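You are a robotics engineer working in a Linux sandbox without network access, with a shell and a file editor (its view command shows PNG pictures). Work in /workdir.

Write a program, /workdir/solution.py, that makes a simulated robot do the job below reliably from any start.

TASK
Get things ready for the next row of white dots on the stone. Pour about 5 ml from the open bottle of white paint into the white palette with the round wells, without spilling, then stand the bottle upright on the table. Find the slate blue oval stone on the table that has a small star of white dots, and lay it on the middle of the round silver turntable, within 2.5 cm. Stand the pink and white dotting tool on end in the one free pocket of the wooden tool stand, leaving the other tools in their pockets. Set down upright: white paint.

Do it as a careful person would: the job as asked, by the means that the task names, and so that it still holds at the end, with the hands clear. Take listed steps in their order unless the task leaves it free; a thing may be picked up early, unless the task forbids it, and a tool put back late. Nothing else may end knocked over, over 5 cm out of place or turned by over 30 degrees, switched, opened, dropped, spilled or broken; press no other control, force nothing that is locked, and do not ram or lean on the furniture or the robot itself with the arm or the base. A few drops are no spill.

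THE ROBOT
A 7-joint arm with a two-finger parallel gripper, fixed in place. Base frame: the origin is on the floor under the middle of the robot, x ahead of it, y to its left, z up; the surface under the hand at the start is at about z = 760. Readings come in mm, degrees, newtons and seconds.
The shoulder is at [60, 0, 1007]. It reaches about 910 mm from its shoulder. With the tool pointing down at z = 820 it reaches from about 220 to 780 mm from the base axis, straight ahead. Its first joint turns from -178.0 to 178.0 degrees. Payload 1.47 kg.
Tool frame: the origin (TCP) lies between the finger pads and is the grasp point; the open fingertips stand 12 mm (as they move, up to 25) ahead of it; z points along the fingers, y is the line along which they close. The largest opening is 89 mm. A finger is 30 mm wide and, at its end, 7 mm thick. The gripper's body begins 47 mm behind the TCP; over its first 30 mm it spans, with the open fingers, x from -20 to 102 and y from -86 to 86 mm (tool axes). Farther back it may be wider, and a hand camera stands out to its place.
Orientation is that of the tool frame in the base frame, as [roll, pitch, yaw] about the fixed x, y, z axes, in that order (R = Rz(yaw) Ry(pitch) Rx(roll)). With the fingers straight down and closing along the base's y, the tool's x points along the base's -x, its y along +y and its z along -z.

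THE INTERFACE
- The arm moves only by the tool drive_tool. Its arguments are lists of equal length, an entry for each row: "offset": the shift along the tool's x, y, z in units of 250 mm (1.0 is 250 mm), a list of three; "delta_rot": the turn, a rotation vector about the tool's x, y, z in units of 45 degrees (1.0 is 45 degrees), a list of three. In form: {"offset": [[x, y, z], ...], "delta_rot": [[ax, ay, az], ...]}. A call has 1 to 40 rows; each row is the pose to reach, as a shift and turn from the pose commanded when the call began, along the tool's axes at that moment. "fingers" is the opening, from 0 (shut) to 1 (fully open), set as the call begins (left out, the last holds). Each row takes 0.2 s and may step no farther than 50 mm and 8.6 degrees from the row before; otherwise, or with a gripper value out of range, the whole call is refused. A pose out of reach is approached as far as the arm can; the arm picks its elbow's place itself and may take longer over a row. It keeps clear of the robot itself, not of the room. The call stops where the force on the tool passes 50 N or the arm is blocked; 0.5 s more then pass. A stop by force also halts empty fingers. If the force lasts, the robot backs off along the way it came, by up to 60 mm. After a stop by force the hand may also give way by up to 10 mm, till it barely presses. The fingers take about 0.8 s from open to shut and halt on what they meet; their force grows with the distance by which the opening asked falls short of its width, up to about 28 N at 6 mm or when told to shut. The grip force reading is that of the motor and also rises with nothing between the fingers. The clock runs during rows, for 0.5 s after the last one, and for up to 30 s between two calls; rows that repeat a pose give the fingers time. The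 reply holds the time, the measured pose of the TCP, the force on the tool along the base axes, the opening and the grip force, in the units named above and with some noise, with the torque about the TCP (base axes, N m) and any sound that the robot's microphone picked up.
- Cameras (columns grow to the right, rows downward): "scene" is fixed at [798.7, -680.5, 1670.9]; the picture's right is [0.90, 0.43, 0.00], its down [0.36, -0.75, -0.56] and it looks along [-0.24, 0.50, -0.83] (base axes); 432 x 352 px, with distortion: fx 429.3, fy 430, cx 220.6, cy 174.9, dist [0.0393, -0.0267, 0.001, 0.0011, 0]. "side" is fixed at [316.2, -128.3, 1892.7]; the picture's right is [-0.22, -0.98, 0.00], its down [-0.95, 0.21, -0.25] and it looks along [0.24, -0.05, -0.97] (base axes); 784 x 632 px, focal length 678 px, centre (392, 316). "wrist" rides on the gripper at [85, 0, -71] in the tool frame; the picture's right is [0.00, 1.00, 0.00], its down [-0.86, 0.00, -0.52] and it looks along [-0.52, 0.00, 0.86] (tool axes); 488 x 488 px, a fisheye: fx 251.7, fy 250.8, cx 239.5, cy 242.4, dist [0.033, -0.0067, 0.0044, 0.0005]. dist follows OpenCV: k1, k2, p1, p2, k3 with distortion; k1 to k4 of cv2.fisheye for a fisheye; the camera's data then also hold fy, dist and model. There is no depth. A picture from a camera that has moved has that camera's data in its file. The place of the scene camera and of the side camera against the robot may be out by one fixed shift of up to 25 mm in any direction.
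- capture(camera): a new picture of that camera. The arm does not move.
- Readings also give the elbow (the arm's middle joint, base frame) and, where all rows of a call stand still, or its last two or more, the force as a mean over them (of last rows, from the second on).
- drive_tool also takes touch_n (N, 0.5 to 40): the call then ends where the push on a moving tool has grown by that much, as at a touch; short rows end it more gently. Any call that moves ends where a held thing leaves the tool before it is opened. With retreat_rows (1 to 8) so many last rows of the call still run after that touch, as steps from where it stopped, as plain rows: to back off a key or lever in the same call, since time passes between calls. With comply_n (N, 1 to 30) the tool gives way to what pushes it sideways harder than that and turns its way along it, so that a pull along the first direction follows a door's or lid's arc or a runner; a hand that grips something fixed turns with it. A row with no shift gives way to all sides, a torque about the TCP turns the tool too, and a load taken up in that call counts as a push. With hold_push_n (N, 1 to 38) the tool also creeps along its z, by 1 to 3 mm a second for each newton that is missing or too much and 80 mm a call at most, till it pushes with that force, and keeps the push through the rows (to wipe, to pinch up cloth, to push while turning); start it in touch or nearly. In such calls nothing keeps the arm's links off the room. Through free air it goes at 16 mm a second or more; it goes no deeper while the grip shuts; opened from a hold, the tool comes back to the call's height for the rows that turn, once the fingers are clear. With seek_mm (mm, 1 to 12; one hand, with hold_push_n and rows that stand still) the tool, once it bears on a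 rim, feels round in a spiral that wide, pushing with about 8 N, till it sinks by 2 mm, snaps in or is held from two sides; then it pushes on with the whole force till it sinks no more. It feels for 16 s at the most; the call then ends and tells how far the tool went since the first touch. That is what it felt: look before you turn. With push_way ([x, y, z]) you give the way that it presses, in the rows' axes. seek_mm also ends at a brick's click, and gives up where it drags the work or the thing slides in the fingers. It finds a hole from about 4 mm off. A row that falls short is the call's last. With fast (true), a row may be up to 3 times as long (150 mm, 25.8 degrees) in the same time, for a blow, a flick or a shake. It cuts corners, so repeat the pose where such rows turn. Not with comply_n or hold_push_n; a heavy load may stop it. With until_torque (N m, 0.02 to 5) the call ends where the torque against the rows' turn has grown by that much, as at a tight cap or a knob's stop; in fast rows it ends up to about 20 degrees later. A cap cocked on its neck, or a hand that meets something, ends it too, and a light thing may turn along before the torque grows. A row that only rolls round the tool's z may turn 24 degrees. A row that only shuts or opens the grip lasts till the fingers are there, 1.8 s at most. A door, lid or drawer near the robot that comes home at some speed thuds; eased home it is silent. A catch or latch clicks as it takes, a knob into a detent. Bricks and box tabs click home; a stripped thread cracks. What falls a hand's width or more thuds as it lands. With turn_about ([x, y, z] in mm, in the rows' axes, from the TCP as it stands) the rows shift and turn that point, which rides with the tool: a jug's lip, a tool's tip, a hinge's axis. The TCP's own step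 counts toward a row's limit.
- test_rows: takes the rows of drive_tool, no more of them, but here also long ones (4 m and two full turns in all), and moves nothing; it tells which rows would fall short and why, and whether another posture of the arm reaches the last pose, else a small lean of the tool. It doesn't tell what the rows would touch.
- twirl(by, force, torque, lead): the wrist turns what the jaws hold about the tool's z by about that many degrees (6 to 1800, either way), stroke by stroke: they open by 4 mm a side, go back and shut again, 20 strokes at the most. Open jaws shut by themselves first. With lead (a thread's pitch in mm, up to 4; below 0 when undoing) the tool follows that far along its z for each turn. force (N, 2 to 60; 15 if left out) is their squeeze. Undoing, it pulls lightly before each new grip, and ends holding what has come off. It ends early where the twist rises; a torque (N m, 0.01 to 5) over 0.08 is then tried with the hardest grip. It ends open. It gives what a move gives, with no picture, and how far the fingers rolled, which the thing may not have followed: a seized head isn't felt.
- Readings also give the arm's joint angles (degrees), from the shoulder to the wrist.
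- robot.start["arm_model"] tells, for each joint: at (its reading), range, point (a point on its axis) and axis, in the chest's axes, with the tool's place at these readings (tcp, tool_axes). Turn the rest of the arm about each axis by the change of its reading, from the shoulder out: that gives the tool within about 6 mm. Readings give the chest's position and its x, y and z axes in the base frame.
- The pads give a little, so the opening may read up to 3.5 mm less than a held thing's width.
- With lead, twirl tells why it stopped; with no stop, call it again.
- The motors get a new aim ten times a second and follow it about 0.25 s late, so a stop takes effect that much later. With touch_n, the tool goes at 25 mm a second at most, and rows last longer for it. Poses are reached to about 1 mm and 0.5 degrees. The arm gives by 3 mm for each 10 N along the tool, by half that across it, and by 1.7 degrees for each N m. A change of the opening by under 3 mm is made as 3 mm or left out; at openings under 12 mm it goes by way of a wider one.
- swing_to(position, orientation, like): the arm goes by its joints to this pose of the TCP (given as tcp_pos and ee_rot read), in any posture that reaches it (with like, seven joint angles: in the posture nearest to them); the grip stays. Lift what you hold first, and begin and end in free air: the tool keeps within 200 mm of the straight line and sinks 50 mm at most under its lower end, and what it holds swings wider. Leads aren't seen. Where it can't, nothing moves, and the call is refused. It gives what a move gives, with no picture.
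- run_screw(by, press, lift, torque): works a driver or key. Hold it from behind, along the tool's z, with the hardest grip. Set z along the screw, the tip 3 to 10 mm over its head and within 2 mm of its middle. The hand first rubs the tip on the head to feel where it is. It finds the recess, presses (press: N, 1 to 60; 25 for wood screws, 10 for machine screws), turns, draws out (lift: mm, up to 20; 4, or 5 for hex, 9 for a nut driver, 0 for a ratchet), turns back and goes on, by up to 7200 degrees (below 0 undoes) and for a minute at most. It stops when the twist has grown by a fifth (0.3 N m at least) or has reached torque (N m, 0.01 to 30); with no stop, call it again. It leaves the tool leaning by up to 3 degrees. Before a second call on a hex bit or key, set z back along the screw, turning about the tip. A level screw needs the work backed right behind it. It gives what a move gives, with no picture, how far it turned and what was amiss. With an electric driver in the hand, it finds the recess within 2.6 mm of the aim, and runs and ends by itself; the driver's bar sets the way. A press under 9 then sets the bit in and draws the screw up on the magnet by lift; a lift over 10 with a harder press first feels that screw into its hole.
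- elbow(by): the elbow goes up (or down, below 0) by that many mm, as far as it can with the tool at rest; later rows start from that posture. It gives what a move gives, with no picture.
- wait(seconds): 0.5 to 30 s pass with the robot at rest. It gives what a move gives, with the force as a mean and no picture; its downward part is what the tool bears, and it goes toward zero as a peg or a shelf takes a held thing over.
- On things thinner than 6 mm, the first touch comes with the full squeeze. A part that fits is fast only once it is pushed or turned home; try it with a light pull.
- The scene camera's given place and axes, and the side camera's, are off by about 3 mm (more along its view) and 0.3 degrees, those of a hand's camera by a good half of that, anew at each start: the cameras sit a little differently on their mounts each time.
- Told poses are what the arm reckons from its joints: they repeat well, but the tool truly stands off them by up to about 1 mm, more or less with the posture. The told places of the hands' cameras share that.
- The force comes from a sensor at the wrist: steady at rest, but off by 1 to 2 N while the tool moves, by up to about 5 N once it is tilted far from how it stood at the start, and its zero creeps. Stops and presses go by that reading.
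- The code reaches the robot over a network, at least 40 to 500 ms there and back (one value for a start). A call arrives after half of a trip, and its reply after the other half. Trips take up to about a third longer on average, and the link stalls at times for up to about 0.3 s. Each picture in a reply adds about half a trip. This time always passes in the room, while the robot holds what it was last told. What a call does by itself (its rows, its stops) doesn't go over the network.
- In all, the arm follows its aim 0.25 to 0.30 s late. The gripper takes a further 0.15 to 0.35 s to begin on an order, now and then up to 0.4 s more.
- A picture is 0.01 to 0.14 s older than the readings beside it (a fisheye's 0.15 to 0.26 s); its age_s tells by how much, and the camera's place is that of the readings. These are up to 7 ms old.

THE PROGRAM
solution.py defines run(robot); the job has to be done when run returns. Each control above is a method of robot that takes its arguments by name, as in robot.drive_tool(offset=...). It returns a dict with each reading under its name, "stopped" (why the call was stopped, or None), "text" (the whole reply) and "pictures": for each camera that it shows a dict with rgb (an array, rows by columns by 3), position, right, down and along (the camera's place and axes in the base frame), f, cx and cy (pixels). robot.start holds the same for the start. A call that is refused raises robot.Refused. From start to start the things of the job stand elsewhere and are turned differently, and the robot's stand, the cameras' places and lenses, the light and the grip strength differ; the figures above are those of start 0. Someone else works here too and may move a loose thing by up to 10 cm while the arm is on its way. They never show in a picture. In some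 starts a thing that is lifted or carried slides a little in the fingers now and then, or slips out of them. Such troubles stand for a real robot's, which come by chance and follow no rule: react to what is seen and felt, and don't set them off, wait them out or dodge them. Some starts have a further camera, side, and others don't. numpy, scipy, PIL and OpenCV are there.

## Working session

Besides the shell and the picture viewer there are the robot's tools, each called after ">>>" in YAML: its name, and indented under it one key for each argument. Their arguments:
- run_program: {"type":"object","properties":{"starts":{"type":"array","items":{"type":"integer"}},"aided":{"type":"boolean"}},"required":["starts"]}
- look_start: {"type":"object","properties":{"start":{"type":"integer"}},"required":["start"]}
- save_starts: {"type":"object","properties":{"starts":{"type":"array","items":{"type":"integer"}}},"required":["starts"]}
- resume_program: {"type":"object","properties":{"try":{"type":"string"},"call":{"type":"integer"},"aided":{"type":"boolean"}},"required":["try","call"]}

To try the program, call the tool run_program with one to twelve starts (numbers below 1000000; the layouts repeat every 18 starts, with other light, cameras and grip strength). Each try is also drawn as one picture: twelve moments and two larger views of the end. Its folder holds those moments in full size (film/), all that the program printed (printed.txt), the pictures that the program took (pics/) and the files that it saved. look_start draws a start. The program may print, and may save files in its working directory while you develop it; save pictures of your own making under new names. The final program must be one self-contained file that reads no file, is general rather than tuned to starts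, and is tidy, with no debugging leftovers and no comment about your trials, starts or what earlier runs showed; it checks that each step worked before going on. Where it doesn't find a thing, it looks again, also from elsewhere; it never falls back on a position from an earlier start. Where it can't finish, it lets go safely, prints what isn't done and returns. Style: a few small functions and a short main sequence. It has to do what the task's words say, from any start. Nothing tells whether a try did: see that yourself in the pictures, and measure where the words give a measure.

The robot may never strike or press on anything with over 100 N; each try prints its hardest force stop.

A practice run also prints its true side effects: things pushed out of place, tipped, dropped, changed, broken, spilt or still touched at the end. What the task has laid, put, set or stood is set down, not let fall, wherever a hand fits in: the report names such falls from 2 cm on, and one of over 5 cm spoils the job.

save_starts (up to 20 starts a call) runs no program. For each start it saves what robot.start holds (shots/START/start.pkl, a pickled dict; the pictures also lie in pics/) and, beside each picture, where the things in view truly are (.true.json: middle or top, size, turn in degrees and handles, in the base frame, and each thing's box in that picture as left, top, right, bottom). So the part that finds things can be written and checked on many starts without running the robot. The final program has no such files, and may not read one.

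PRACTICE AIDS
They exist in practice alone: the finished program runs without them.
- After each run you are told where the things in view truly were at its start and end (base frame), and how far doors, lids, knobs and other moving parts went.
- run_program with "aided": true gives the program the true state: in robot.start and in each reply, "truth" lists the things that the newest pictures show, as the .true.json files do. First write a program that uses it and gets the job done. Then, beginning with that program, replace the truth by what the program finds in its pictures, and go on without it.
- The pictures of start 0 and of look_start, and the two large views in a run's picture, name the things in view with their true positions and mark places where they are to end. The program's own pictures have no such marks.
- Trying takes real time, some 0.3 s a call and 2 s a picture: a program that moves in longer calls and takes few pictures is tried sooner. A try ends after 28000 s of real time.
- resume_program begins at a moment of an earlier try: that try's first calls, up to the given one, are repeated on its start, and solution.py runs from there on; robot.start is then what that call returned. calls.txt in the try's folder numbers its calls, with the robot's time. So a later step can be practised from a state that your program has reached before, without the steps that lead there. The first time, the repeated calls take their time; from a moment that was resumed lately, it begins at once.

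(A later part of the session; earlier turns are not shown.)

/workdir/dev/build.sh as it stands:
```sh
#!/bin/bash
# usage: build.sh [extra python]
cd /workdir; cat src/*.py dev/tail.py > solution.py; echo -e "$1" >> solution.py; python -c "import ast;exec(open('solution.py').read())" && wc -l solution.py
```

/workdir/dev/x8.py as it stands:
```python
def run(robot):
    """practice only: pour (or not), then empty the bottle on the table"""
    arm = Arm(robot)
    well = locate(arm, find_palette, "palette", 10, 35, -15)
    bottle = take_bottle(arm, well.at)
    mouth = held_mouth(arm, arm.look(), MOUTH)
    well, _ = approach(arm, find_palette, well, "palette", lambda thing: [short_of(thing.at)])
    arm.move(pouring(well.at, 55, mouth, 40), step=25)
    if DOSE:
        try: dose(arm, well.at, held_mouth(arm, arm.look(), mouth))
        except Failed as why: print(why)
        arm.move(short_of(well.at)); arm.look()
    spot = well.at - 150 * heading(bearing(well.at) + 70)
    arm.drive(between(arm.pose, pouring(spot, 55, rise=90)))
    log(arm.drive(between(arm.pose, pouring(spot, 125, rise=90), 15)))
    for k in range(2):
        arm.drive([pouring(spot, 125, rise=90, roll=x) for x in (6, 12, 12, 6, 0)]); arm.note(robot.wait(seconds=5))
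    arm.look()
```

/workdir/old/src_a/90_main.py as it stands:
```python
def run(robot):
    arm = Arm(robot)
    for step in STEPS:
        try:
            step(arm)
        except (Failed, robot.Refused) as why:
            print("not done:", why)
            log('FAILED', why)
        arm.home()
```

```bash
cd /workdir; cat src/10_head.py src/20_see.py
```

```text
"""Pour white paint, lay the stone on the turntable and stand the dotting tool in its pocket.

Lengths are in mm and angles in degrees, in the base frame unless said otherwise.
"""
from collections import namedtuple
from itertools import product

import cv2
import numpy as np
from scipy import ndimage, optimize
from scipy.spatial.transform import Rotation

TABLE = 760.0
SHOULDER = np.array([60.0, 0.0, 1007.0])
CAMERA = np.array([85.0, 0.0, -71.0])  # tool frame
UP = np.array([0.0, 0.0, 1.0])

BOTTLE_HEIGHT, BOTTLE_RADIUS, MOUTH_RADIUS = 100.0, 17.0, 6.3
PALETTE_TOP, WELL_RADIUS = TABLE + 12.5, 17.6
WELLS = np.array([[x, y, 0.0] for x in (0.0, -41.5) for y in (0.0, 42.0, -42.0)])  # from the white well
STONE_MIDDLE = 10.0
TURNTABLE_TOP, TURNTABLE_RADIUS = TABLE + 33.0, 70.0
TOOL_AXIS, TOOL_HALF, PINK_MIDDLE = TABLE + 5.5, 68.0, 27.0
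STAND_TOP, POCKET_DEPTH = TABLE + 52.0, 44.0
CARRY = 50.0  # how high the bottle is carried: just clear of the low things on the table
ROCK = 12.0  # the bottle is rolled this far and back at each step of the pour, lest the paint hang and then gush
FLOW = 1.6  # ml that leave the bottle for each further degree of tilt
HOVER = 20.0  # how far over its place a held thing begins to feel its way down

Thing = namedtuple("Thing", "at yaw")


class Failed(Exception):
    """A step that could not be finished."""


class Beyond(Failed):
    """A failure that another try would not mend."""


# ---------------------------------------------------------------- geometry

def turn(axis, angle):
    return Rotation.from_euler(axis, angle, degrees=True).as_matrix()


def heading(yaw):
    """The level unit vector(s) at this yaw."""
    yaw = np.radians(yaw)
    return np.stack([np.cos(yaw), np.sin(yaw), 0 * yaw], -1)


def yaw_of(vector):
    return np.degrees(np.arctan2(vector[1], vector[0]))


def bearing(point):
    return yaw_of(point - SHOULDER)


def wrap(angle, period=360):
    return (angle + period / 2) % period - period / 2


def at_height(point, z):
    return np.array([point[0], point[1], z])


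def apart(a, b):
    """The level distance between two points."""
    return np.hypot(a[0] - b[0], a[1] - b[1])


def hand(yaw, lean, roll=180):
    """Fingers leaning from straight down toward yaw; at roll 180 the camera leads, at 0 it trails."""
    return turn("z", yaw) @ turn("y", -lean) @ np.diag([-1.0, 1.0, -1.0]) @ turn("z", roll)


HOLD = hand(0, 70)  # the hand on the upright bottle
MOUTH = HOLD.T @ (45 * UP) + (0, 0, 5)  # the held bottle's mouth in the tool frame


# ---------------------------------------------------------------- seeing

class View:
    """A picture of the wrist camera, with its colours balanced on the grey gripper body."""

    def __init__(self, picture, eye):
        rgb = np.asarray(picture["rgb"], np.float32)
        body = rgb[435:470, 190:290].mean((0, 1))
        self.rgb = rgb * (body.mean() / body)
        self.rgb[390:] = 0
        self.eye = eye
        self.axes = np.array([picture["right"], picture["down"], picture["along"]], float)
        self.focal = np.array([picture["f"], picture["fy"]])
        self.middle = np.array([picture["cx"], picture["cy"]])
        self.lens = list(picture["dist"])[::-1] + [1.0]

    def colours(self, points):
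        """The colours seen at an array (rows, columns, 3) of places; black where out of sight."""
        local = (points - self.eye) @ self.axes.T
        radius = np.hypot(local[..., 0], local[..., 1]) + 1e-9
        angle = np.arctan2(radius, local[..., 2])
        scale = angle * np.polyval(self.lens, angle ** 2) / radius
        pixels = self.middle + self.focal * local[..., :2] * scale[..., None]
        return cv2.remap(self.rgb, pixels.astype(np.float32), None, cv2.INTER_LINEAR)

    def plan(self, z, half, step=1.0, centre=None):
        """A square of places on a level plane, by default under the camera."""
        x, y = np.meshgrid(*[np.arange(-half, half + step / 2, step)] * 2)
        return at_height(self.eye if centre is None else centre, z) + np.dstack([x, y, 0 * x])


def blur(image, sigma):
    return cv2.GaussianBlur(image.astype(np.float32), (0, 0), sigma)


def light(rgb):
    return rgb.mean(-1)


def warmth(rgb):
    """About 0.22 for the table's wood, 0 for white and grey, below 0 for blue."""
    return (rgb[..., 0] - rgb[..., 2]) / (rgb[..., 0] + rgb[..., 2] + 8)


def pinkness(rgb):
    return (rgb[..., 0] + rgb[..., 2] - 2 * rgb[..., 1]) / (rgb.sum(-1) + 24)


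def circle(centre, radii, count=36):
    """Places on level circles, a row for each radius."""
    return centre + np.multiply.outer(np.atleast_1d(radii), heading(np.arange(count) * 360 / count))


def blobs(mask, places, length, width):
    """The patches of the mask whose outline has a length and a width in these ranges."""
    step = places[0, 1, 0] - places[0, 0, 0]
    labels, _ = ndimage.label(ndimage.binary_fill_holes(mask))
    for label, box in enumerate(ndimage.find_objects(labels), 1):
        points = places[box][labels[box] == label]
        if len(points) * step ** 2 > 0.6 * length[0] * width[0]:
            axes = np.linalg.eigh(np.cov(points[:, :2].T))[1]
            size = np.ptp(points[:, :2] @ axes, axis=0) + step
            if length[0] < size[1] < length[1] and width[0] < size[0] < width[1]:
                yield Thing(points.mean(0), yaw_of(axes[:, 1]))


def peaks(score, places, count):
    """The places of the highest local maxima."""
    tops = np.flatnonzero(score == ndimage.maximum_filter(score, 15))
    return places.reshape(-1, 3)[tops[np.argsort(-score.flat[tops])[:count]]]


def refine(quality, guess, spread):
    """The parameters near the guess that give the highest quality."""
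    simplex = np.array(guess) + np.vstack([np.zeros(len(guess)), np.diag(spread)])
    options = {"initial_simplex": simplex, "xatol": 0.02, "fatol": 1.0}
    return optimize.minimize(lambda p: -quality(p), guess, method="Nelder-Mead", options=options).x


def find_mount(picture, tcp, pose):
    """The camera's true place in the tool frame, from the outline of the open fingers."""
    edges = [((14.3, 47.5, 11.3), (14.3, 51.5, 11.3), (0, 0, 1)),
             ((14.3, 52.55, 9), (14.3, 52.55, -4), (0, 1, 0)),
             ((9, 44.4, 10.3), (-13, 44.4, 10.3), (0, -0.7, 0.7)),
             ((-14.1, 44.4, 7), (-14.1, 44.4, -13), (0, -1, 0))]
    sides = np.array([[[1, 1, 1]], [[1, -1, 1]]])
    outline = (np.vstack([np.linspace(a, b, 12) for a, b, _ in edges]) * sides).reshape(-1, 3)
    outward = (np.repeat([n for _, _, n in edges], 12, 0) * sides).reshape(-1, 3)
    view, mount = View(picture, tcp), CAMERA
    for width in (4.0, 1.2):
        bands = outline + np.multiply.outer(width * np.array([1, 0.5, -0.5, -1]), outward)

        def contrast(place):
            level = np.log(light(view.colours(tcp + (bands - place) @ pose.T)) + 20)
            return np.mean(level[:2] - level[2:])
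        mount = refine(contrast, mount, [width / 2] * 3)
    return mount if np.linalg.norm(mount - CAMERA) < 8 else CAMERA


def find_bottle(view):
    """The open bottle's mouth: a dark hole in a white ring, on top of a white column."""
    places = view.plan(TABLE + BOTTLE_HEIGHT, 260)
    level = light(view.colours(places))
    hole = (blur(ndimage.grey_closing(level, 19), 2) + 10) / (blur(level, 2) + 10)
    for spot in peaks(hole, places, 25):
        def contrast(xy):
            inner, outer = light(view.colours(circle(at_height(xy, spot[2]), MOUTH_RADIUS + np.array([-1.5, 1.5]))))
            return np.mean(outer - inner)
        mouth = at_height(refine(contrast, spot[:2], [1, 1]), spot[2])
        inside, ring = view.colours(circle(mouth, [2.5, MOUTH_RADIUS + 1.5]))
        column = np.vstack([view.colours(circle(mouth - drop * UP, 12.0)) for drop in (35, 55, 75)])
        white = (abs(warmth(column)) < 0.14) & (light(column) > 0.4 * np.median(light(ring)))
        darkness = (np.percentile(light(ring), 10) + 5) / (light(inside).mean() + 5)
        if darkness > (3 if apart(mouth, view.eye) < 50 else 1.9) and abs(warmth(ring.mean(0))) < 0.1 \
                and white.mean() > 0.7:
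            yield Thing(mouth, 0.0)


def ring_edges(level, radius):
    """For each place, how well the edges around it follow a circle of this radius (in cells)."""
    dy, dx = np.gradient(blur(np.log(level + 10), 1.0))
    slope = (dx + 1j * dy) ** 2
    slope /= abs(slope) + 0.012 ** 2
    y, x = np.mgrid[-radius - 4:radius + 5, -radius - 4:radius + 5]
    kernel = np.exp(-(np.hypot(x, y) - radius) ** 2 / 2.5 + 2j * np.arctan2(y, x))
    kernel /= abs(kernel).sum()
    return cv2.filter2D(slope.real, -1, kernel.real) + cv2.filter2D(slope.imag, -1, kernel.imag)


def find_palette(view):
    """The well that has held white paint; the blue-stained well lies beside it, at yaw + 90."""
    places = view.plan(PALETTE_TOP, 300)
    rgb = view.colours(places)
    level = light(rgb)
    rings = ring_edges(level, 17)
    stain = blur(ndimage.grey_closing(level, 21), 3) / (blur(level, 3) + 10) * (blur(warmth(rgb), 3) < -0.04)
    stain = ndimage.maximum_filter(stain, 13)

    def at_wells(image, pose):
        wells = pose[:2] + (WELLS @ turn("z", pose[2]).T - places[0, 0])[:, :2]
        return ndimage.map_coordinates(image, wells.T[::-1], order=1)

    def roundness(pose):
        return at_wells(rings, pose).mean()

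    guesses = [np.append((spot - heading(yaw + 90) * WELLS[1, 1])[:2], yaw)
               for spot in peaks(rings * (stain > 1.15), places, 6) for yaw in range(0, 360, 4)]
    for guess in sorted(guesses, key=roundness, reverse=True)[:8]:
        pose = refine(roundness, guess, [2, 2, 3])
        stains = at_wells(stain, pose)
        if roundness(pose) > 0.45 and at_wells(rings, pose).min() > 0.2 and stains[1] >= max(*stains, 1.15):
            yield Thing(at_height(pose, PALETTE_TOP), pose[2])
            return


def find_stone(view, ground=TABLE):
    """The slate blue oval with a white star on its back."""
    places = view.plan(ground + STONE_MIDDLE, 330)
    rgb = blur(view.colours(places), 1.2)
    for stone in blobs((warmth(rgb) < -0.075) & (abs(pinkness(rgb)) < 0.045), places, (70, 100), (42, 66)):
        star = light(view.colours(circle(stone.at + 8 * UP, np.arange(1.0, 11.0))))
        back = light(view.colours(circle(stone.at + 6 * UP, 19.0)))
        if np.percentile(star, 92) > 1.3 * np.median(back):
            yield stone


def find_turntable(view):
    """The grey disc of the turntable's size, with no black switch on it as on a lamp's foot."""
    places = view.plan(TURNTABLE_TOP, 330, 2.0)
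    rgb = blur(view.colours(places), 0.8)
    grey = ndimage.binary_opening((warmth(rgb) < 0.05) & (light(rgb) > 45), iterations=4)
    for disc in blobs(grey, places, (130, 155), (130, 150)):
        face = view.colours(circle(disc.at, np.arange(5.0, 60.0, 4.0)))
        black = (light(face) < 0.33 * np.median(light(face))) & (warmth(face) > -0.05)
        if black.mean() < 0.01:
            yield Thing(disc.at, 0.0)


def find_tool(view):
    """The middle of the lying dotting tool; the yaw points to its pink end."""
    places = view.plan(TOOL_AXIS, 330, 0.75)
    for grip in blobs(pinkness(blur(view.colours(places), 1)) > 0.17, places, (24, 39), (6, 15)):
        def shaft(yaw):
            """How clearly a white rod runs this way from the pink grip."""
            along = grip.at + 2 * UP + np.multiply.outer(np.arange(46.0, 74.0, 2.0), heading(yaw))
            strip = view.colours(along[:, None] + np.multiply.outer(np.arange(-9.0, 10.0), heading(yaw + 90)))
            profile = np.median(light(strip), axis=0)
            return profile[7:12].mean() - max(profile[2:5].mean(), profile[14:17].mean())
        white = max((grip.yaw + flip + skew for flip in (0, 180) for skew in np.arange(-6, 6.1, 0.5)), key=shaft)
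        if shaft(white) > 8:
            yield Thing(grip.at + PINK_MIDDLE * heading(white), white + 180)


def find_pocket(view):
    """The empty pocket: a dark brown square in the pale top of the stand."""
    places = view.plan(STAND_TOP, 330, 0.6)
    level = blur(light(view.colours(places)), 0.8)
    for hole in blobs(level < 0.6 * ndimage.grey_closing(level, 35), places, (10.5, 20), (10.5, 20)):
        inside = view.colours(circle(hole.at, [1.0, 2.5, 4.0]))
        around = view.colours(circle(hole.at, 12.0))
        wood = (warmth(around) > 0.04) & (warmth(around) < 0.3) & (light(around) > 2.5 * light(inside).mean())
        if warmth(inside).min() > 0.1 and abs(pinkness(inside.mean((0, 1)))) < 0.07 and wood.mean() > 0.8:
            yield hole


def fit_mouth(view, guess, frame, *spans):
    """The middle of the mouth's thin white ring and how clearly it shows, sought in spans along the bottle's axes."""
    rings = circle(0, [6.4, 7.9, 9.4])

    def contrast(shift):
        places = guess + (np.append(shift, 0)[:3] + rings) @ frame.T
        inner, ring, outer = np.log(light(view.colours(places)) + 10)
        return np.mean(np.tanh((ring - inner) / 0.2) + np.tanh((ring - outer) / 0.1)) / 2
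    shifts = product(*[np.arange(low, high + 0.1, 1.5) for low, high in spans])
    shift = max((refine(contrast, s, [0.7] * len(s)) for s in sorted(shifts, key=contrast)[-3:]), key=contrast)
    return guess + frame @ np.append(shift, 0)[:3], contrast(shift)


def bottle_near(view, bottle):
    """The standing bottle, seen from close by."""
    mouth, clearness = fit_mouth(view, bottle.at, np.eye(3), (-12, 12), (-12, 12))
    if clearness > 0.25:
        yield Thing(mouth, 0.0)


def bottle_stands(view, bottle):
    """Whether a round white shoulder stands out from the ground at the bottle's old place."""
    for middle in view.plan(bottle.at[2] - 25, 12, 3, bottle.at).reshape(-1, 3):
        shoulder, beside = view.colours(circle(middle, BOTTLE_RADIUS + np.array([-4, 4])))
        differs = (warmth(beside) > warmth(shoulder) + 0.08) | (abs(light(beside) / (light(shoulder) + 1) - 1) > 0.15)
        if np.mean(abs(warmth(shoulder)) < 0.12) > 0.9 and differs.mean() > 0.8:
            return True
    return False


def outline(view, well, side, reaches):
    """For each reach, how clearly a light round patch ends that far from the well's middle toward this side."""
    radii = np.minimum(reaches + 1.9, (reaches + WELL_RADIUS) / 2)
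    arcs = np.multiply.outer(np.add.outer([-0.9, -0.4, 0.4, 0.9], radii), heading(side + np.arange(-75, 76, 5)))
    places = arcs + (well + np.outer(reaches - radii, heading(side)))[:, None]
    level = np.log(light(view.colours(places.reshape(4, -1, 3))) + 10).reshape(4, len(reaches), -1)
    return np.tanh((level[:2] - level[2:]).mean(0) / 0.08).mean(1)


def fit_well(view, well):
    """The well's middle, from the rim of its shaded far wall, and how clearly that shows."""
    def contrast(shift):
        return -outline(view, well + np.append(shift, 0), yaw_of(well - view.eye), np.array([WELL_RADIUS]))[0]
    shift = refine(contrast, max(circle(0, [1.0, 3.0], 8).reshape(-1, 3)[:, :2], key=contrast), [0.7, 0.7])
    return well + np.append(shift, 0), contrast(shift)


def gauge(view, well):
    """The ml of paint in the well, by how far it reaches up the far wall; None where that doesn't show."""
    far, reaches = yaw_of(well - view.eye), np.arange(8, 25, 0.1)
    edges = ndimage.gaussian_filter1d(outline(view, well, far, reaches), 3)
    reach = reaches[edges.argmax()]
    as_pool = np.interp(reach, [10.5, 14, 15.7, 17.8, 21.5], [0, 2.3, 4, 4.8, 7])
    as_heap = np.interp(reach, [10.5, 11, 13.3, 15.1, 17], [0, 2.3, 3.7, 5.5, 7])
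    near_edge = outline(view, well, far + 180, np.arange(10, 15.6, 0.2)).max()  # only a heap has one
    log('gauge', reach, edges.max(), near_edge)
    return (as_heap if near_edge > 0.48 else as_pool) if edges.max() > 0.5 else None


def pink_at(view, point):
    """Whether the tool's pink grip shows at this point."""
    return np.mean(pinkness(view.colours(circle(point, np.arange(1.0, 7.0)))) > 0.15) > 0.25
```

```bash
cd /workdir; cat src/30_move.py src/40_jobs.py
```

```text
# ---------------------------------------------------------------- moving

def between(start, end, step=35.0):
    """Evenly spaced poses after start up to end, step mm or a fifth as many degrees apart."""
    spin = Rotation.from_matrix(start[1].T @ end[1]).as_rotvec(degrees=True)
    count = int(max(np.linalg.norm(end[0] - start[0]), 5 * np.linalg.norm(spin)) / step) + 1
    return [(start[0] + t * (end[0] - start[0]), start[1] @ Rotation.from_rotvec(t * spin, degrees=True).as_matrix())
            for t in np.arange(1, count + 1) / count]


def raised(pose, by):
    return pose[0] + by * UP, pose[1]


def fingertip(opening):
    """How far the fingertips stand ahead of the TCP at this opening."""
    return np.sqrt(55 ** 2 - (opening / 2 - 8.9) ** 2) - 30


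def lookout(yaw, reach=400, z=1100, lean=20):
    return at_height(SHOULDER + reach * heading(yaw), z), hand(yaw, lean)


def above(point, z=1020):
    """The pose that brings the camera straight over a point."""
    pose = hand(bearing(point), 25)
    return at_height(point, z) - pose @ CAMERA, pose


def aloft(pose, reach=540, z=1020):
    """The pose drawn up and in toward the base, by default to where the arm may swing freely."""
    near = SHOULDER + heading(bearing(pose[0])) * min(apart(pose[0], SHOULDER), reach)
    return at_height(near, max(pose[0][2], z)), pose[1]


class Joints:
    """The arm's kinematics, to try a route before driving it."""

    def __init__(self, start):
        model, chest = start["arm_model"], np.array(start["chest position"])
        self.zero, self.limits = np.array(model["at"]), np.array(model["range"]).T
        self.points, self.axes = np.array(model["point"]) + chest, np.array(model["axis"])
        self.tool = np.array(model["tcp"]) + chest, Rotation.from_matrix(np.array(model["tool_axes"]).T).as_matrix()

    def forward(self, angles):
        """The tool's pose, and a point on each joint's axis with that axis."""
        turns = Rotation.from_rotvec(self.axes * (angles - self.zero)[:, None], degrees=True).as_matrix()
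        shift, frame, points, axes = np.zeros(3), np.eye(3), [], []
        for point, axis, joint in zip(self.points, self.axes, turns):
            points.append(frame @ point + shift)
            axes.append(frame @ axis)
            shift, frame = shift + frame @ (point - joint @ point), frame @ joint
        return (frame @ self.tool[0] + shift, frame @ self.tool[1]), np.array(points), np.array(axes)

    def toward(self, angles, pose, rounds):
        """The angles that the arm takes for this pose from these, and by how much it misses."""
        for _ in range(rounds):
            (tcp, frame), points, axes = self.forward(angles)
            miss = np.append((pose[0] - tcp) / 300, Rotation.from_matrix(pose[1] @ frame.T).as_rotvec())
            slopes = np.vstack([np.cross(axes, tcp - points).T / 300, axes.T])
            step = np.degrees(slopes.T @ np.linalg.solve(slopes @ slopes.T + 1e-3 * np.eye(6), miss))
            angles = np.clip(angles + step / max(1, abs(step).max() / 20), *self.limits)
        return angles, 300 * np.linalg.norm(miss)

    def room(self, angles, route):
        """The least room, roughly in degrees, that the joints and the wrist keep along a route."""
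        least = 20
        for end in route:
            for pose in between(self.forward(angles)[0], end):
                before, (angles, miss) = angles, self.toward(angles, pose, 3)
                least = min(least, (angles - self.limits[0]).min(), (self.limits[1] - angles).min(),
                            angles[3] - 33, 40 - abs(angles - before).max(), 30 - 5 * miss,
                            (self.forward(angles)[1][5, 2] - TABLE - 70) / 2)
                if least < 0:
                    return least
        return least

    def postures(self, pose):
        """Joint angles for a pose, with the elbow up or out to a side and the wrist bent either way."""
        for swivel in (0, 30, -30, 60, -60):
            for twist, roll in ((0, 0), (110, -140), (-110, 140)):
                seed = np.array([bearing(pose[0]) - swivel, 15, swivel, 110, twist, 60, roll])
                angles, miss = self.toward(seed, pose, 25)
                if miss < 1 and angles[5] > 15:
                    yield angles


class Arm:
    """The robot with its last readings."""

    def __init__(self, robot):
        self.robot, self.joints = robot, Joints(robot.start)
        self.way_back = None  # the poses over and at the place that the held thing came from
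        self.note(robot.start)
        self.home()
        self.mount = find_mount(self.picture(), *self.pose)

    def note(self, reply):
        frame = Rotation.from_euler("xyz", reply["ee_rot"], degrees=True).as_matrix()
        self.pose = np.array(reply["tcp_pos"], float), frame
        self.angles, self.opening = np.array(reply["joint angles"], float), reply["opening"]

    def call(self, control, **arguments):
        """Runs one of the robot's controls; gives why it was stopped."""
        try:
            reply = control(**arguments)
        except self.robot.Refused as why:
            raise Failed(f"a move was refused: {why}") from why
        self.note(reply)
        if self.way_back and (self.opening < 2.5 or "left the tool" in (reply["stopped"] or "")):
            self.way_back = None
            raise Failed("the fingers have lost their hold")
        return reply["stopped"]

    def picture(self):
        return self.robot.capture(camera="wrist")["pictures"]["wrist"]

    def look(self):
        return View(self.picture(), self.pose[0] + self.pose[1] @ self.mount)

    def drive(self, rows, base=None, **options):
        """Runs through poses, reckoned from base or the measured pose; gives why it was stopped."""
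        for first in range(0, len(rows), 40):
            (tcp, frame), part = base or self.pose, rows[first:first + 40]
            offset = [(frame.T @ (p - tcp) / 250).tolist() for p, _ in part]
            spin = [(Rotation.from_matrix(frame.T @ r).as_rotvec(degrees=True) / 45).tolist() for _, r in part]
            stopped, base = self.call(self.robot.drive_tool, offset=offset, delta_rot=spin, **options), part[-1]
            if stopped:
                return stopped
        return None

    def move(self, *route, step=35.0, **options):
        """Goes along a route through free air and settles at its end."""
        rows = [self.pose]
        for end in route:
            rows += between(rows[-1], end, step)
        stopped = self.drive(rows[1:] + rows[-1:] * 2, **options)
        if stopped or np.linalg.norm(self.pose[0] - route[-1][0]) > 8:
            raise Failed(f"the arm fell short ({stopped})")

    def feel(self, pose, force, step=3.0):
        """Creeps toward a pose; gives whether a touch ended that."""
        return bool(self.drive(between(self.pose, pose, step), touch_n=force))

    def take(self, width, lift):
        """Shuts the fingers on a thing that is about this wide and lifts it."""
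        self.drive([self.pose] * 2, fingers=0.0)
        log('gripped', self.opening)
        if not max(width - 7, 2.5) < self.opening < width + 6:
            self.release()
            raise Failed("the fingers hold nothing of the right width")
        self.way_back = [raised(self.pose, lift), self.pose]
        self.move(self.way_back[0], step=15)

    def release(self, by=12.0):
        self.way_back = None
        self.drive([self.pose] * 3, fingers=min(1.0, (self.opening + by) / 89))

    def swing(self, pose, angles):
        if np.linalg.norm(aloft(self.pose)[0] - self.pose[0]) > 30:
            self.move(aloft(self.pose, 620, 940), aloft(self.pose), step=25)
        orientation = Rotation.from_matrix(pose[1]).as_euler("xyz", degrees=True)
        if self.call(self.robot.swing_to, position=pose[0].tolist(), orientation=orientation.tolist(),
                     like=angles.tolist()):
            raise Failed("the arm was stopped in a swing")

    def home(self):
        """Brings the open hand high over the table, with the elbow up."""
        self.swing(lookout(10), self.joints.toward(np.array([10, -30, 0, 130, 0, 60, 0]), lookout(10), 20)[0])
        self.drive([self.pose] * 2, fingers=1.0)

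    def choose(self, routes):
        """The first route that the joints allow, with the arm brought into a posture for it."""
        for need in (12, 3):
            for route in routes:
                if self.joints.room(self.angles, route) > need:
                    return route
                options = [(self.joints.room(q, route), q) for q in self.joints.postures(aloft(route[0]))]
                room, angles = max(options, key=lambda option: option[0], default=(0, None))
                if room > need:
                    self.swing(aloft(route[0]), angles)
                    return route
        raise Failed("it is out of the arm's reach")

    def reaches(self, route):
        return self.joints.room(self.angles, route) > 4


# ---------------------------------------------------------------- routes

def pouring(well, tilt, mouth=MOUTH, rise=0.0, roll=0.0):
    """The pose with the lip just past the well's middle, as paint curls back; foot and fingers clear the palette."""
    yaw = bearing(well) + 80
    bottle = turn("z", yaw) @ turn("y", tilt)
    pose = bottle @ turn("z", -roll - np.interp(apart(well, SHOULDER), [750, 850], [30, 50])) @ HOLD
    cos, sin = np.cos(np.radians(tilt)), np.sin(np.radians(tilt))
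    lip = well + 4 * heading(yaw) + (rise + max(100 * cos + 10 * sin + 15, 38 * cos + 25 * sin + 7)) * UP
    return lip - bottle @ (7, 0, 0) - pose @ mouth, pose


def short_of(well):
    """Where the camera sees the whole palette past the half tilted bottle."""
    tcp, pose = pouring(well, 50, rise=50)
    return tcp - 100 * heading(bearing(well) + 70), pose


def bottle_routes(mouth, well):
    """Routes from high over the bottle by its grasp to the pour, the likeliest first."""
    routes = []
    likely = np.interp(apart(mouth, SHOULDER), [300, 600], [90, 45])
    for skew in sorted(range(30, 121, 15), key=lambda s: abs(s - likely))[:4]:
        yaw = bearing(mouth) + skew
        pose = turn("z", yaw) @ HOLD
        grasp = mouth - pose @ MOUTH, pose
        routes.append([(grasp[0] + 200 * UP - 60 * heading(yaw), pose), raised(grasp, 90), grasp, raised(grasp, CARRY),
                       short_of(well), pouring(well, 60, rise=30), pouring(well, 80, roll=ROCK), pouring(well, 100)])
    return routes


def pinch(point, yaw, lean, opening, ground=TABLE):
    """The pose with the fingers' lowest corner on the ground, and their pads on both sides of a point just above."""
    pose = hand(yaw, lean)
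    corner = point - heading(yaw) * np.interp(lean, [0, 8, 30], [15, 12, 5])
    return at_height(corner, ground) - pose @ (-15, 0, fingertip(opening)), pose


def stone_routes(stone, turntable, ground=TABLE):
    """Routes from over the stone by its grasp to the turntable; far stones are taken with more lean."""
    routes = []
    yaw = bearing(stone.at) + wrap(stone.yaw - bearing(stone.at), 180)
    likely = np.interp(apart(stone.at, SHOULDER), [520, 680], [10, 32])
    for lean in (likely, likely + 10):
        grasp = pinch(stone.at, yaw, lean, 53, ground)
        laid = pinch(turntable, bearing(turntable), lean, 53, TURNTABLE_TOP)
        routes.append([raised(grasp, 90), grasp, raised(laid, HOVER), laid, raised(laid, 90)])
    return routes


def tool_route(tool, lean):
    """From where the camera sees the whole tool down to a grasp by its white shaft, with the pink end trailing."""
    yaw = tool.yaw + 180
    grasp = pinch(tool.at + 15 * heading(yaw), yaw, lean, 8)
    return [(grasp[0] + 70 * UP - 70 * heading(yaw), grasp[1]), raised(grasp, 25), grasp]


def pocket_routes(pocket, lean, tip):
    """Routes that bring the tool's tip (given in the tool frame) over the pocket and in, the hand held level."""
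    routes = []
    sides = (1, -1) if bearing(pocket) < -14 else (-1, 1)
    for yaw in [bearing(pocket) + side * skew for side in sides for skew in (25, 17)]:
        pose = hand(yaw, lean + 89)
        over = pocket + HOVER * UP - pose @ tip, pose
        routes.append([(over[0] + 22 * UP - 90 * heading(yaw), pose), over, raised(over, -HOVER - POCKET_DEPTH)])
    return routes
```

```bash
cd /workdir; cat src/50_steps.py src/90_main.py; cat dev/tail.py
```

```text
# ---------------------------------------------------------------- shared steps

def nearest(things, point, within):
    things = [thing for thing in things if apart(thing.at, point) < within]
    return min(things, key=lambda thing: apart(thing.at, point), default=None)


def sight(arm, finder, name, outlooks):
    """Looks out from one place after another till the finder sees its thing."""
    for pose in outlooks:
        arm.move(pose)
        for thing in finder(arm.look()):
            return thing
    raise Failed(f"the {name} was not found")


def survey(*yaws):
    """Outlooks over the table: first at these bearings, then nearer and farther all round."""
    return [lookout(yaw, 400 if yaw < 40 else 310, 1100, 20 if yaw < 40 else 8) for yaw in yaws] \
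        + [lookout(yaw, 520, 1020, 25) for yaw in (55, 30, 5, -20, -40)] \
        + [lookout(yaw, 260, 1060, 0) for yaw in (-25, 15, 55)]


def locate(arm, finder, name, *yaws):
    """Sights a thing, then measures it from straight above."""
    thing = sight(arm, finder, name, survey(*yaws))
    arm.move(above(thing.at))
    return confirm(arm, finder, thing, name)


def confirm(arm, finder, thing, name):
    """The thing as a new picture shows it, moved or not."""
    thing = nearest(finder(arm.look()), thing.at, 150)
    log(name, thing)
    if thing is None:
        raise Failed(f"the {name} is no longer where it was seen")
    return thing


def approach(arm, finder, thing, name, route_to, look_from=0):
    """Goes to a route's look-out point till the thing is seen to stay put; gives it and the route."""
    for _ in range(4):
        route = route_to(thing)
        arm.move(*route[:look_from + 1])
        before, thing = thing, confirm(arm, finder, thing, name)
        if apart(thing.at, before.at) < 6 and abs(wrap(thing.yaw - before.yaw, 180)) < 8:
            shift = thing.at - before.at
            return thing, [(tcp + shift, frame) for tcp, frame in route]
    raise Failed(f"the {name} does not stay in its place")


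def pick(arm, grasp, width, opening, lift):
    """Feels for the ground beside a lying thing and takes it with the fingertips just off the ground."""
    advance = (fingertip(width) - fingertip(opening)) * -grasp[1][2, 2]
    arm.move(raised(grasp, 28), fingers=opening / 89)
    if arm.feel(raised(grasp, 6), 4, step=5):
        raise Failed("the fingers met something on their way down")
    if not arm.feel(raised(grasp, -advance - 5), 2.5, step=1.0):
        raise Failed("the fingers found no ground")
    log('ground', arm.pose[0] - grasp[0] + advance * UP)
    arm.move((at_height(grasp[0], arm.pose[0][2] + advance + 0.5), grasp[1]))
    arm.take(width, lift)


def set_down(arm, pose):
    """Lowers what is held till it touches, near this pose, and lets go."""
    if not arm.feel(raised(pose, -15), 2.5, step=1.5):
        raise Failed("the held thing found nothing to rest on")
    log('set down', arm.pose[0] - pose[0])
    arm.release()


def put_back(arm):
    """Sets the held thing down where it was taken from."""
    over, place = arm.choose([arm.way_back])
    arm.move(over, step=25)
    set_down(arm, place)
    arm.move(over, step=20)


# ---------------------------------------------------------------- the paint

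def take_bottle(arm, well):
    """Finds the bottle and lifts it; gives it as it stood."""
    seen = sight(arm, find_bottle, "bottle", survey(45, 15, 65))
    bottle, route = approach(arm, lambda view: bottle_near(view, seen), seen, "bottle",
                             lambda thing: arm.choose(bottle_routes(thing.at, well)), look_from=1)
    arm.move(raised(route[2], 70), fingers=0.72)
    if arm.feel(route[2], 4, step=5):
        raise Failed("the fingers met something beside the bottle")
    arm.take(2 * BOTTLE_RADIUS, CARRY)
    return bottle


def held_mouth(arm, view, before):
    """The mouth's place in the tool frame, seen anew where it shows; a bottle that has slid far is not poured."""
    tcp, pose = arm.pose
    guess, frame = tcp + pose @ before, pose @ HOLD.T
    near, clearness = fit_mouth(view, guess, frame, (-3, 3), (0, 0))
    far, far_clearness = fit_mouth(view, guess, frame, (-12, 12), (0, 0), (-36, 6))
    seen = far if far_clearness > max(0.78, clearness + 0.05) else near if clearness > 0.45 else guess
    mouth = pose.T @ (seen - tcp)
    log('mouth', HOLD @ (mouth - MOUTH), clearness, far_clearness)
    if np.linalg.norm(mouth - MOUTH) > 11 or arm.opening < 2 * BOTTLE_RADIUS - 4:
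        raise Failed("the bottle has slid in the fingers")
    return mouth


def well_middle(view, well, rims):
    """The well's middle by its rim in this picture and the last ones, to which it adds this one."""
    rim, clearness = fit_well(view, well)
    log('rim', rim - well, clearness)
    rims.append((rim, clearness > 0.3 and apart(rim, well) < 7))
    if len(rims) > 1 and not (rims[-1][1] or rims[-2][1]):
        raise Failed("the well is not under the bottle's lip")
    return np.median([rim for rim, _ in rims[-9:]], 0)


def dose(arm, well, mouth):
    """Tilts the bottle over the well in small steps till about 5 ml are in."""
    tilt, poured, now, rims = 76.0, 0.0, mouth, []
    onsets = [np.inf] * 3  # the tilt at which the paint began to run, as each reading of the gauge has it
    aim = pouring(well, tilt, mouth)
    arm.move(aim, step=15)
    try:
        while tilt < 106:
            view = arm.look()
            if poured < 2:
                now, middle = held_mouth(arm, view, now), well_middle(view, well, rims)
            seen = gauge(view, middle)
            if seen is not None:
                onsets.append(tilt - seen / FLOW if seen > 1.5 else np.inf)
            poured = max(0, FLOW * (tilt - np.median(onsets[-3:])))
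            log('tilt', tilt, 'poured', poured)
            if poured > 4.5:
                return
            tilt += np.interp(tilt, [78, 82], [1.0, 0.4])
            target = well - at_height(aim[1] @ (now - mouth), 0)
            rows = [pouring(target, tilt, mouth, roll=ROCK * part) for part in (0.5, 1, 1, 0.5, 0, 0, 0)]
            if arm.drive(rows, aim):
                raise Failed("the pour was stopped")
            aim = rows[-1]
        raise Beyond("no more paint comes out of the bottle")
    finally:
        if arm.way_back:
            arm.move(pouring(well, tilt - 10, mouth), pouring(well, 55, mouth, 50), step=25)


def pour_paint(arm):
    well = locate(arm, find_palette, "palette", 10, 35, -15)
    bottle = take_bottle(arm, well.at)
    mouth = held_mouth(arm, arm.look(), MOUTH)
    well, _ = approach(arm, find_palette, well, "palette", lambda thing: [short_of(thing.at)])
    arm.move(pouring(well.at, 55, mouth, 40), step=25)
    dose(arm, well.at, held_mouth(arm, arm.look(), mouth))
    try:
        put_back(arm)
        arm.move(raised(arm.pose, 90 - CARRY))
        if not bottle_stands(arm.look(), bottle):
            raise Failed("the bottle does not stand upright")
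    except Failed as why:
        raise Beyond(f"the paint is poured, but {why}") from why


# ---------------------------------------------------------------- the stone

def lay_stone(arm):
    turntable = locate(arm, find_turntable, "turntable", -20, -45, 5)
    stone = locate(arm, find_stone, "stone", 10, 35, -15)
    ground = TURNTABLE_TOP if apart(stone.at, turntable.at) < TURNTABLE_RADIUS else TABLE
    stone, route = approach(arm, lambda view: find_stone(view, ground), stone, "stone",
                            lambda thing: arm.choose(stone_routes(thing, turntable.at, ground)))
    pick(arm, route[1], 53, 68, TURNTABLE_TOP + HOVER - ground)
    arm.move(route[2], step=25)
    set_down(arm, route[3])
    arm.move(route[4], above(turntable.at))
    view = arm.look()
    turntable = nearest(find_turntable(view), turntable.at, 150) or turntable
    log(turntable, list(find_stone(view, TURNTABLE_TOP)))
    if nearest(find_stone(view, TURNTABLE_TOP), turntable.at, 15) is None:
        raise Failed("the stone is not on the middle of the turntable")


# ---------------------------------------------------------------- the dotting tool

def locate_pocket(arm, yaw):
    """Sights the free pocket, then measures it from close in front."""
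    outlooks = [lookout(yaw + skew, 700, 930, 40) for skew in (-6, -20, 8, 22, -34)]
    pocket = sight(arm, find_pocket, "free pocket", outlooks)
    arm.move(lookout(bearing(pocket.at), apart(pocket.at, SHOULDER) - 95, 925, 40))
    return confirm(arm, find_pocket, pocket, "free pocket")


def take_tool(arm, tool):
    """Lifts the tool by its white shaft; gives the hand's lean and the pink end's tip in the tool frame."""
    arm.move(above(tool.at))
    tool = confirm(arm, find_tool, tool, "tool")
    lean = next((lean for lean in (0, 4, 25) if arm.reaches(tool_route(tool, lean))), 0)
    tool, route = approach(arm, find_tool, tool, "tool", lambda thing: arm.choose([tool_route(thing, lean)]))
    pick(arm, route[2], 8, 19, 30)
    if lean > 4:  # this hold cannot turn it upright, so it is to be laid down nearer
        arm.way_back = [aloft(pose, reach=680, z=TABLE) for pose in arm.way_back]
        raise Failed("the tool lay too far out")
    tcp, pose = arm.way_back[1]
    return lean, pose.T @ (tool.at + TOOL_HALF * heading(tool.yaw) - tcp)


def insert(arm, over):
    """Lowers the tool to the pocket's floor; where it meets the rim it tries round about, the closer the deeper it got."""
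    aims, deepest, pose = [over[0]], -np.inf, over[1]
    while aims:
        aim = aims.pop(0)
        arm.move((aim, pose), step=15)
        if not arm.feel(raised((aim, pose), -HOVER - POCKET_DEPTH - 12), 2.5, step=1.5):
            raise Failed("the tool found no floor in the pocket")
        depth = aim[2] - HOVER - arm.pose[0][2]
        log('probe', (aim - over[0])[:2], depth)
        arm.look()  # dev
        if depth > 0.75 * POCKET_DEPTH:
            return
        arm.move((aim, pose), step=15)
        if depth > deepest + 5:
            deepest, ways = depth, yaw_of(pose[:, 2]) + np.array([180, 60, 300, 0, 120, 240])
            aims = list(aim + np.interp(depth, [8, 14, 20, 24], [8, 3.5, 3.5, 1.8]) * heading(ways))
    raise Failed("the tool does not find the pocket")


def stand_tool(arm):
    tool = sight(arm, find_tool, "tool", survey(-5, 20, -30))
    pocket = locate_pocket(arm, bearing(tool.at))
    lean, tip = take_tool(arm, tool)
    arm.look()  # dev
    near, over, _ = arm.choose(pocket_routes(pocket.at, lean, tip))
    arm.move(near, over, step=20)
    arm.look()  # dev
    try:
        insert(arm, over)
        arm.release(9)
        arm.move((arm.pose[0] - 60 * arm.pose[1][:, 2], arm.pose[1]), step=15)
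        if not pink_at(arm.look(), pocket.at + 5 * UP):
            raise Failed("the tool does not stand in the pocket")
    finally:
        arm.move(aloft(arm.pose, np.inf, over[0][2]), near, step=20)


# ---------------------------------------------------------------- the job

def clear(arm):
    """Ends with the hand empty and out of the way."""
    try:
        if arm.way_back:
            put_back(arm)
    except Failed:
        if arm.way_back:
            raise
    arm.home()


def attempt(arm, step, what):
    """Tries a step up to four times, each time from a fresh look at the table."""
    trouble = None
    for _ in range(4):
        try:
            step(arm)
            trouble = None
        except Failed as why:
            log('FAILED', why)
            trouble = why
        clear(arm)
        if trouble is None or isinstance(trouble, Beyond):
            break
    if trouble:
        print(f"Not done: {what} ({trouble}).")


def run(robot):
    try:
        arm = Arm(robot)
        for step in STEPS:
            attempt(arm, step, step.__name__)
    except Failed as why:
        print(f"Stopped with the rest of the job not done: {why}.")



# dev hooks
import pickle, time
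np.set_printoptions(precision=2, suppress=True, linewidth=250)
_T0 = time.time(); _S = {'n': 0, 'clock': 0}
def log(*a):
    with open('log.txt', 'a') as f:
        print('%5.1f' % _S['clock'], *[('%.2f' % x if isinstance(x, (float, np.floating)) else (x.at, round(float(x.yaw), 1)) if isinstance(x, Thing) else x) for x in a], file=f)
_note = Arm.note
def note(self, r):
    _note(self, r); s = r.get('stopped'); _S['clock'] = r['clock']
    if s: log('STOP', s[:70], r['wrist_force'], r['opening'])
Arm.note = note
def look(self):
    pic = self.picture(); _S['n'] += 1
    pickle.dump((pic, self.pose, self.mount), open('look%03d.pkl' % _S['n'], 'wb')); log('look', _S['n'], self.angles.round(), self.opening)
    return View(pic, self.pose[0] + self.pose[1] @ self.mount)
Arm.look = look
```

```bash
cd /workdir; dev/build.sh "$(cat dev/x8.py)\nDOSE=True"; tail -5 solution.py; cat dev/sum.py; cat dev/pours.py
```

```text
927 solution.py
    log(arm.drive(between(arm.pose, pouring(spot, 125, rise=90), 15)))
    for k in range(2):
        arm.drive([pouring(spot, 125, rise=90, roll=x) for x in (6, 12, 12, 6, 0)]); arm.note(robot.wait(seconds=5))
    arm.look()
DOSE=True
# sum.py RUNPREFIX : compact digest of logs
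import sys,glob,re
for d in sorted(glob.glob(f'runs/{sys.argv[1]}*')):
    L=open(d+'/log.txt').read().splitlines(); print('==',d[5:],open(d+'/printed.txt').read().strip()[:200])
    look=0; g=''; rows=[]; rims=[]; out=[]
    for l in L:
        w=l.split(); 
        if w[1]=='look': look=int(w[2])
        elif w[1]=='gauge': g='e%.1f/%s/%s'%(float(w[2]),w[3][1:],w[4][1:])
        elif w[1]=='rim': rims.append(l[10:].replace('  ',' '))
        elif w[1]=='tilt': rows.append('%d:%.1f %s=%.1f'%(look,float(w[2]),g,float(w[4])))
        elif w[1]=='mouth':
            if not rows and not rims and len([o for o in out if 'mouth' in o])<2 or 'FAILED' in ''.join(out) and not rows: out.append('%d:'%look+re.sub(' +',' ',l[6:130]))
        elif w[1] in('FAILED','probe','set') or (w[1]=='STOP' and 'changed by' not in l): out.append('%d:'%look+re.sub(' +',' ',l[6:130]))
        elif w[1]=='gripped': out.append('grip '+w[-1])
    if rows: print('  rim',rims[0],'..',rims[-1],'| n',len(rows)); print('  '+' | '.join(rows[-5:]))
    print('  '+'; '.join(out))
# pours.py N RUNGLOB... : last N dose looks of each run, rectified
import sys,glob,re; sys.path.insert(0,'dev')
from wv import *
def info(d):
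    L=open(d+'/log.txt').read().splitlines(); look=0; ks=[]; well=None; rims=[]; t=[]
    for l in L:
        w=l.split()
        if w[1]=='look': look=int(w[2])
        elif w[1]=='palette' and 'array' in l: well=np.array([float(x) for x in re.findall(r'-?\d+\.\d*',l[6:])[:3]]); 
        elif w[1]=='rim': rims.append([float(x) for x in re.findall(r'-?\d+\.\d*',l[6:])[:3]])
        elif w[1]=='tilt': ks.append(look); t.append((float(w[0]),float(w[2]),float(w[4]))); W=well
    return (ks,t,W+np.median(rims[-9:],0)) if ks else None
def rect(v,c,half=24,step=0.32):
    far=yaw_of(c-v.eye); x,y=np.meshgrid(*[np.arange(-half,half,step)]*2)
    return v.colours(c+np.dstack([-y,-x,0*x])@turn('z',far).T)
if __name__=='__main__':
    n=int(sys.argv[1]); rows=[]
    for g in sys.argv[2:]:
      for d in sorted(glob.glob('runs/'+g+'*')):
        I=info(d)
        if not I: continue
        ks,t,c=I; row=[]
        for k,tt in list(zip(ks,t))[-n:]:
            v,pose,pic=load(d[5:],k); im=rect(v,c,24,0.38)
            lo,hi=np.percentile(im,[0.5,90]); im=Image.fromarray(np.clip((im-lo*.8)/(hi*1.15-lo*.8)*255,0,255).astype('u1'))
            ImageDraw.Draw(im).text((1,115),f'{d[14:]}:{k} {tt[1]:.1f} {tt[2]:.1f}',fill=(255,255,0)); row.append(im)
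        rows.append(row)
    w,h=rows[0][0].size; M=Image.new('RGB',(w*n,h*len(rows)))
    for j,row in enumerate(rows):
        for k,i in enumerate(row): M.paste(i,(w*k,h*j))
    M.save('v/m.png')
```

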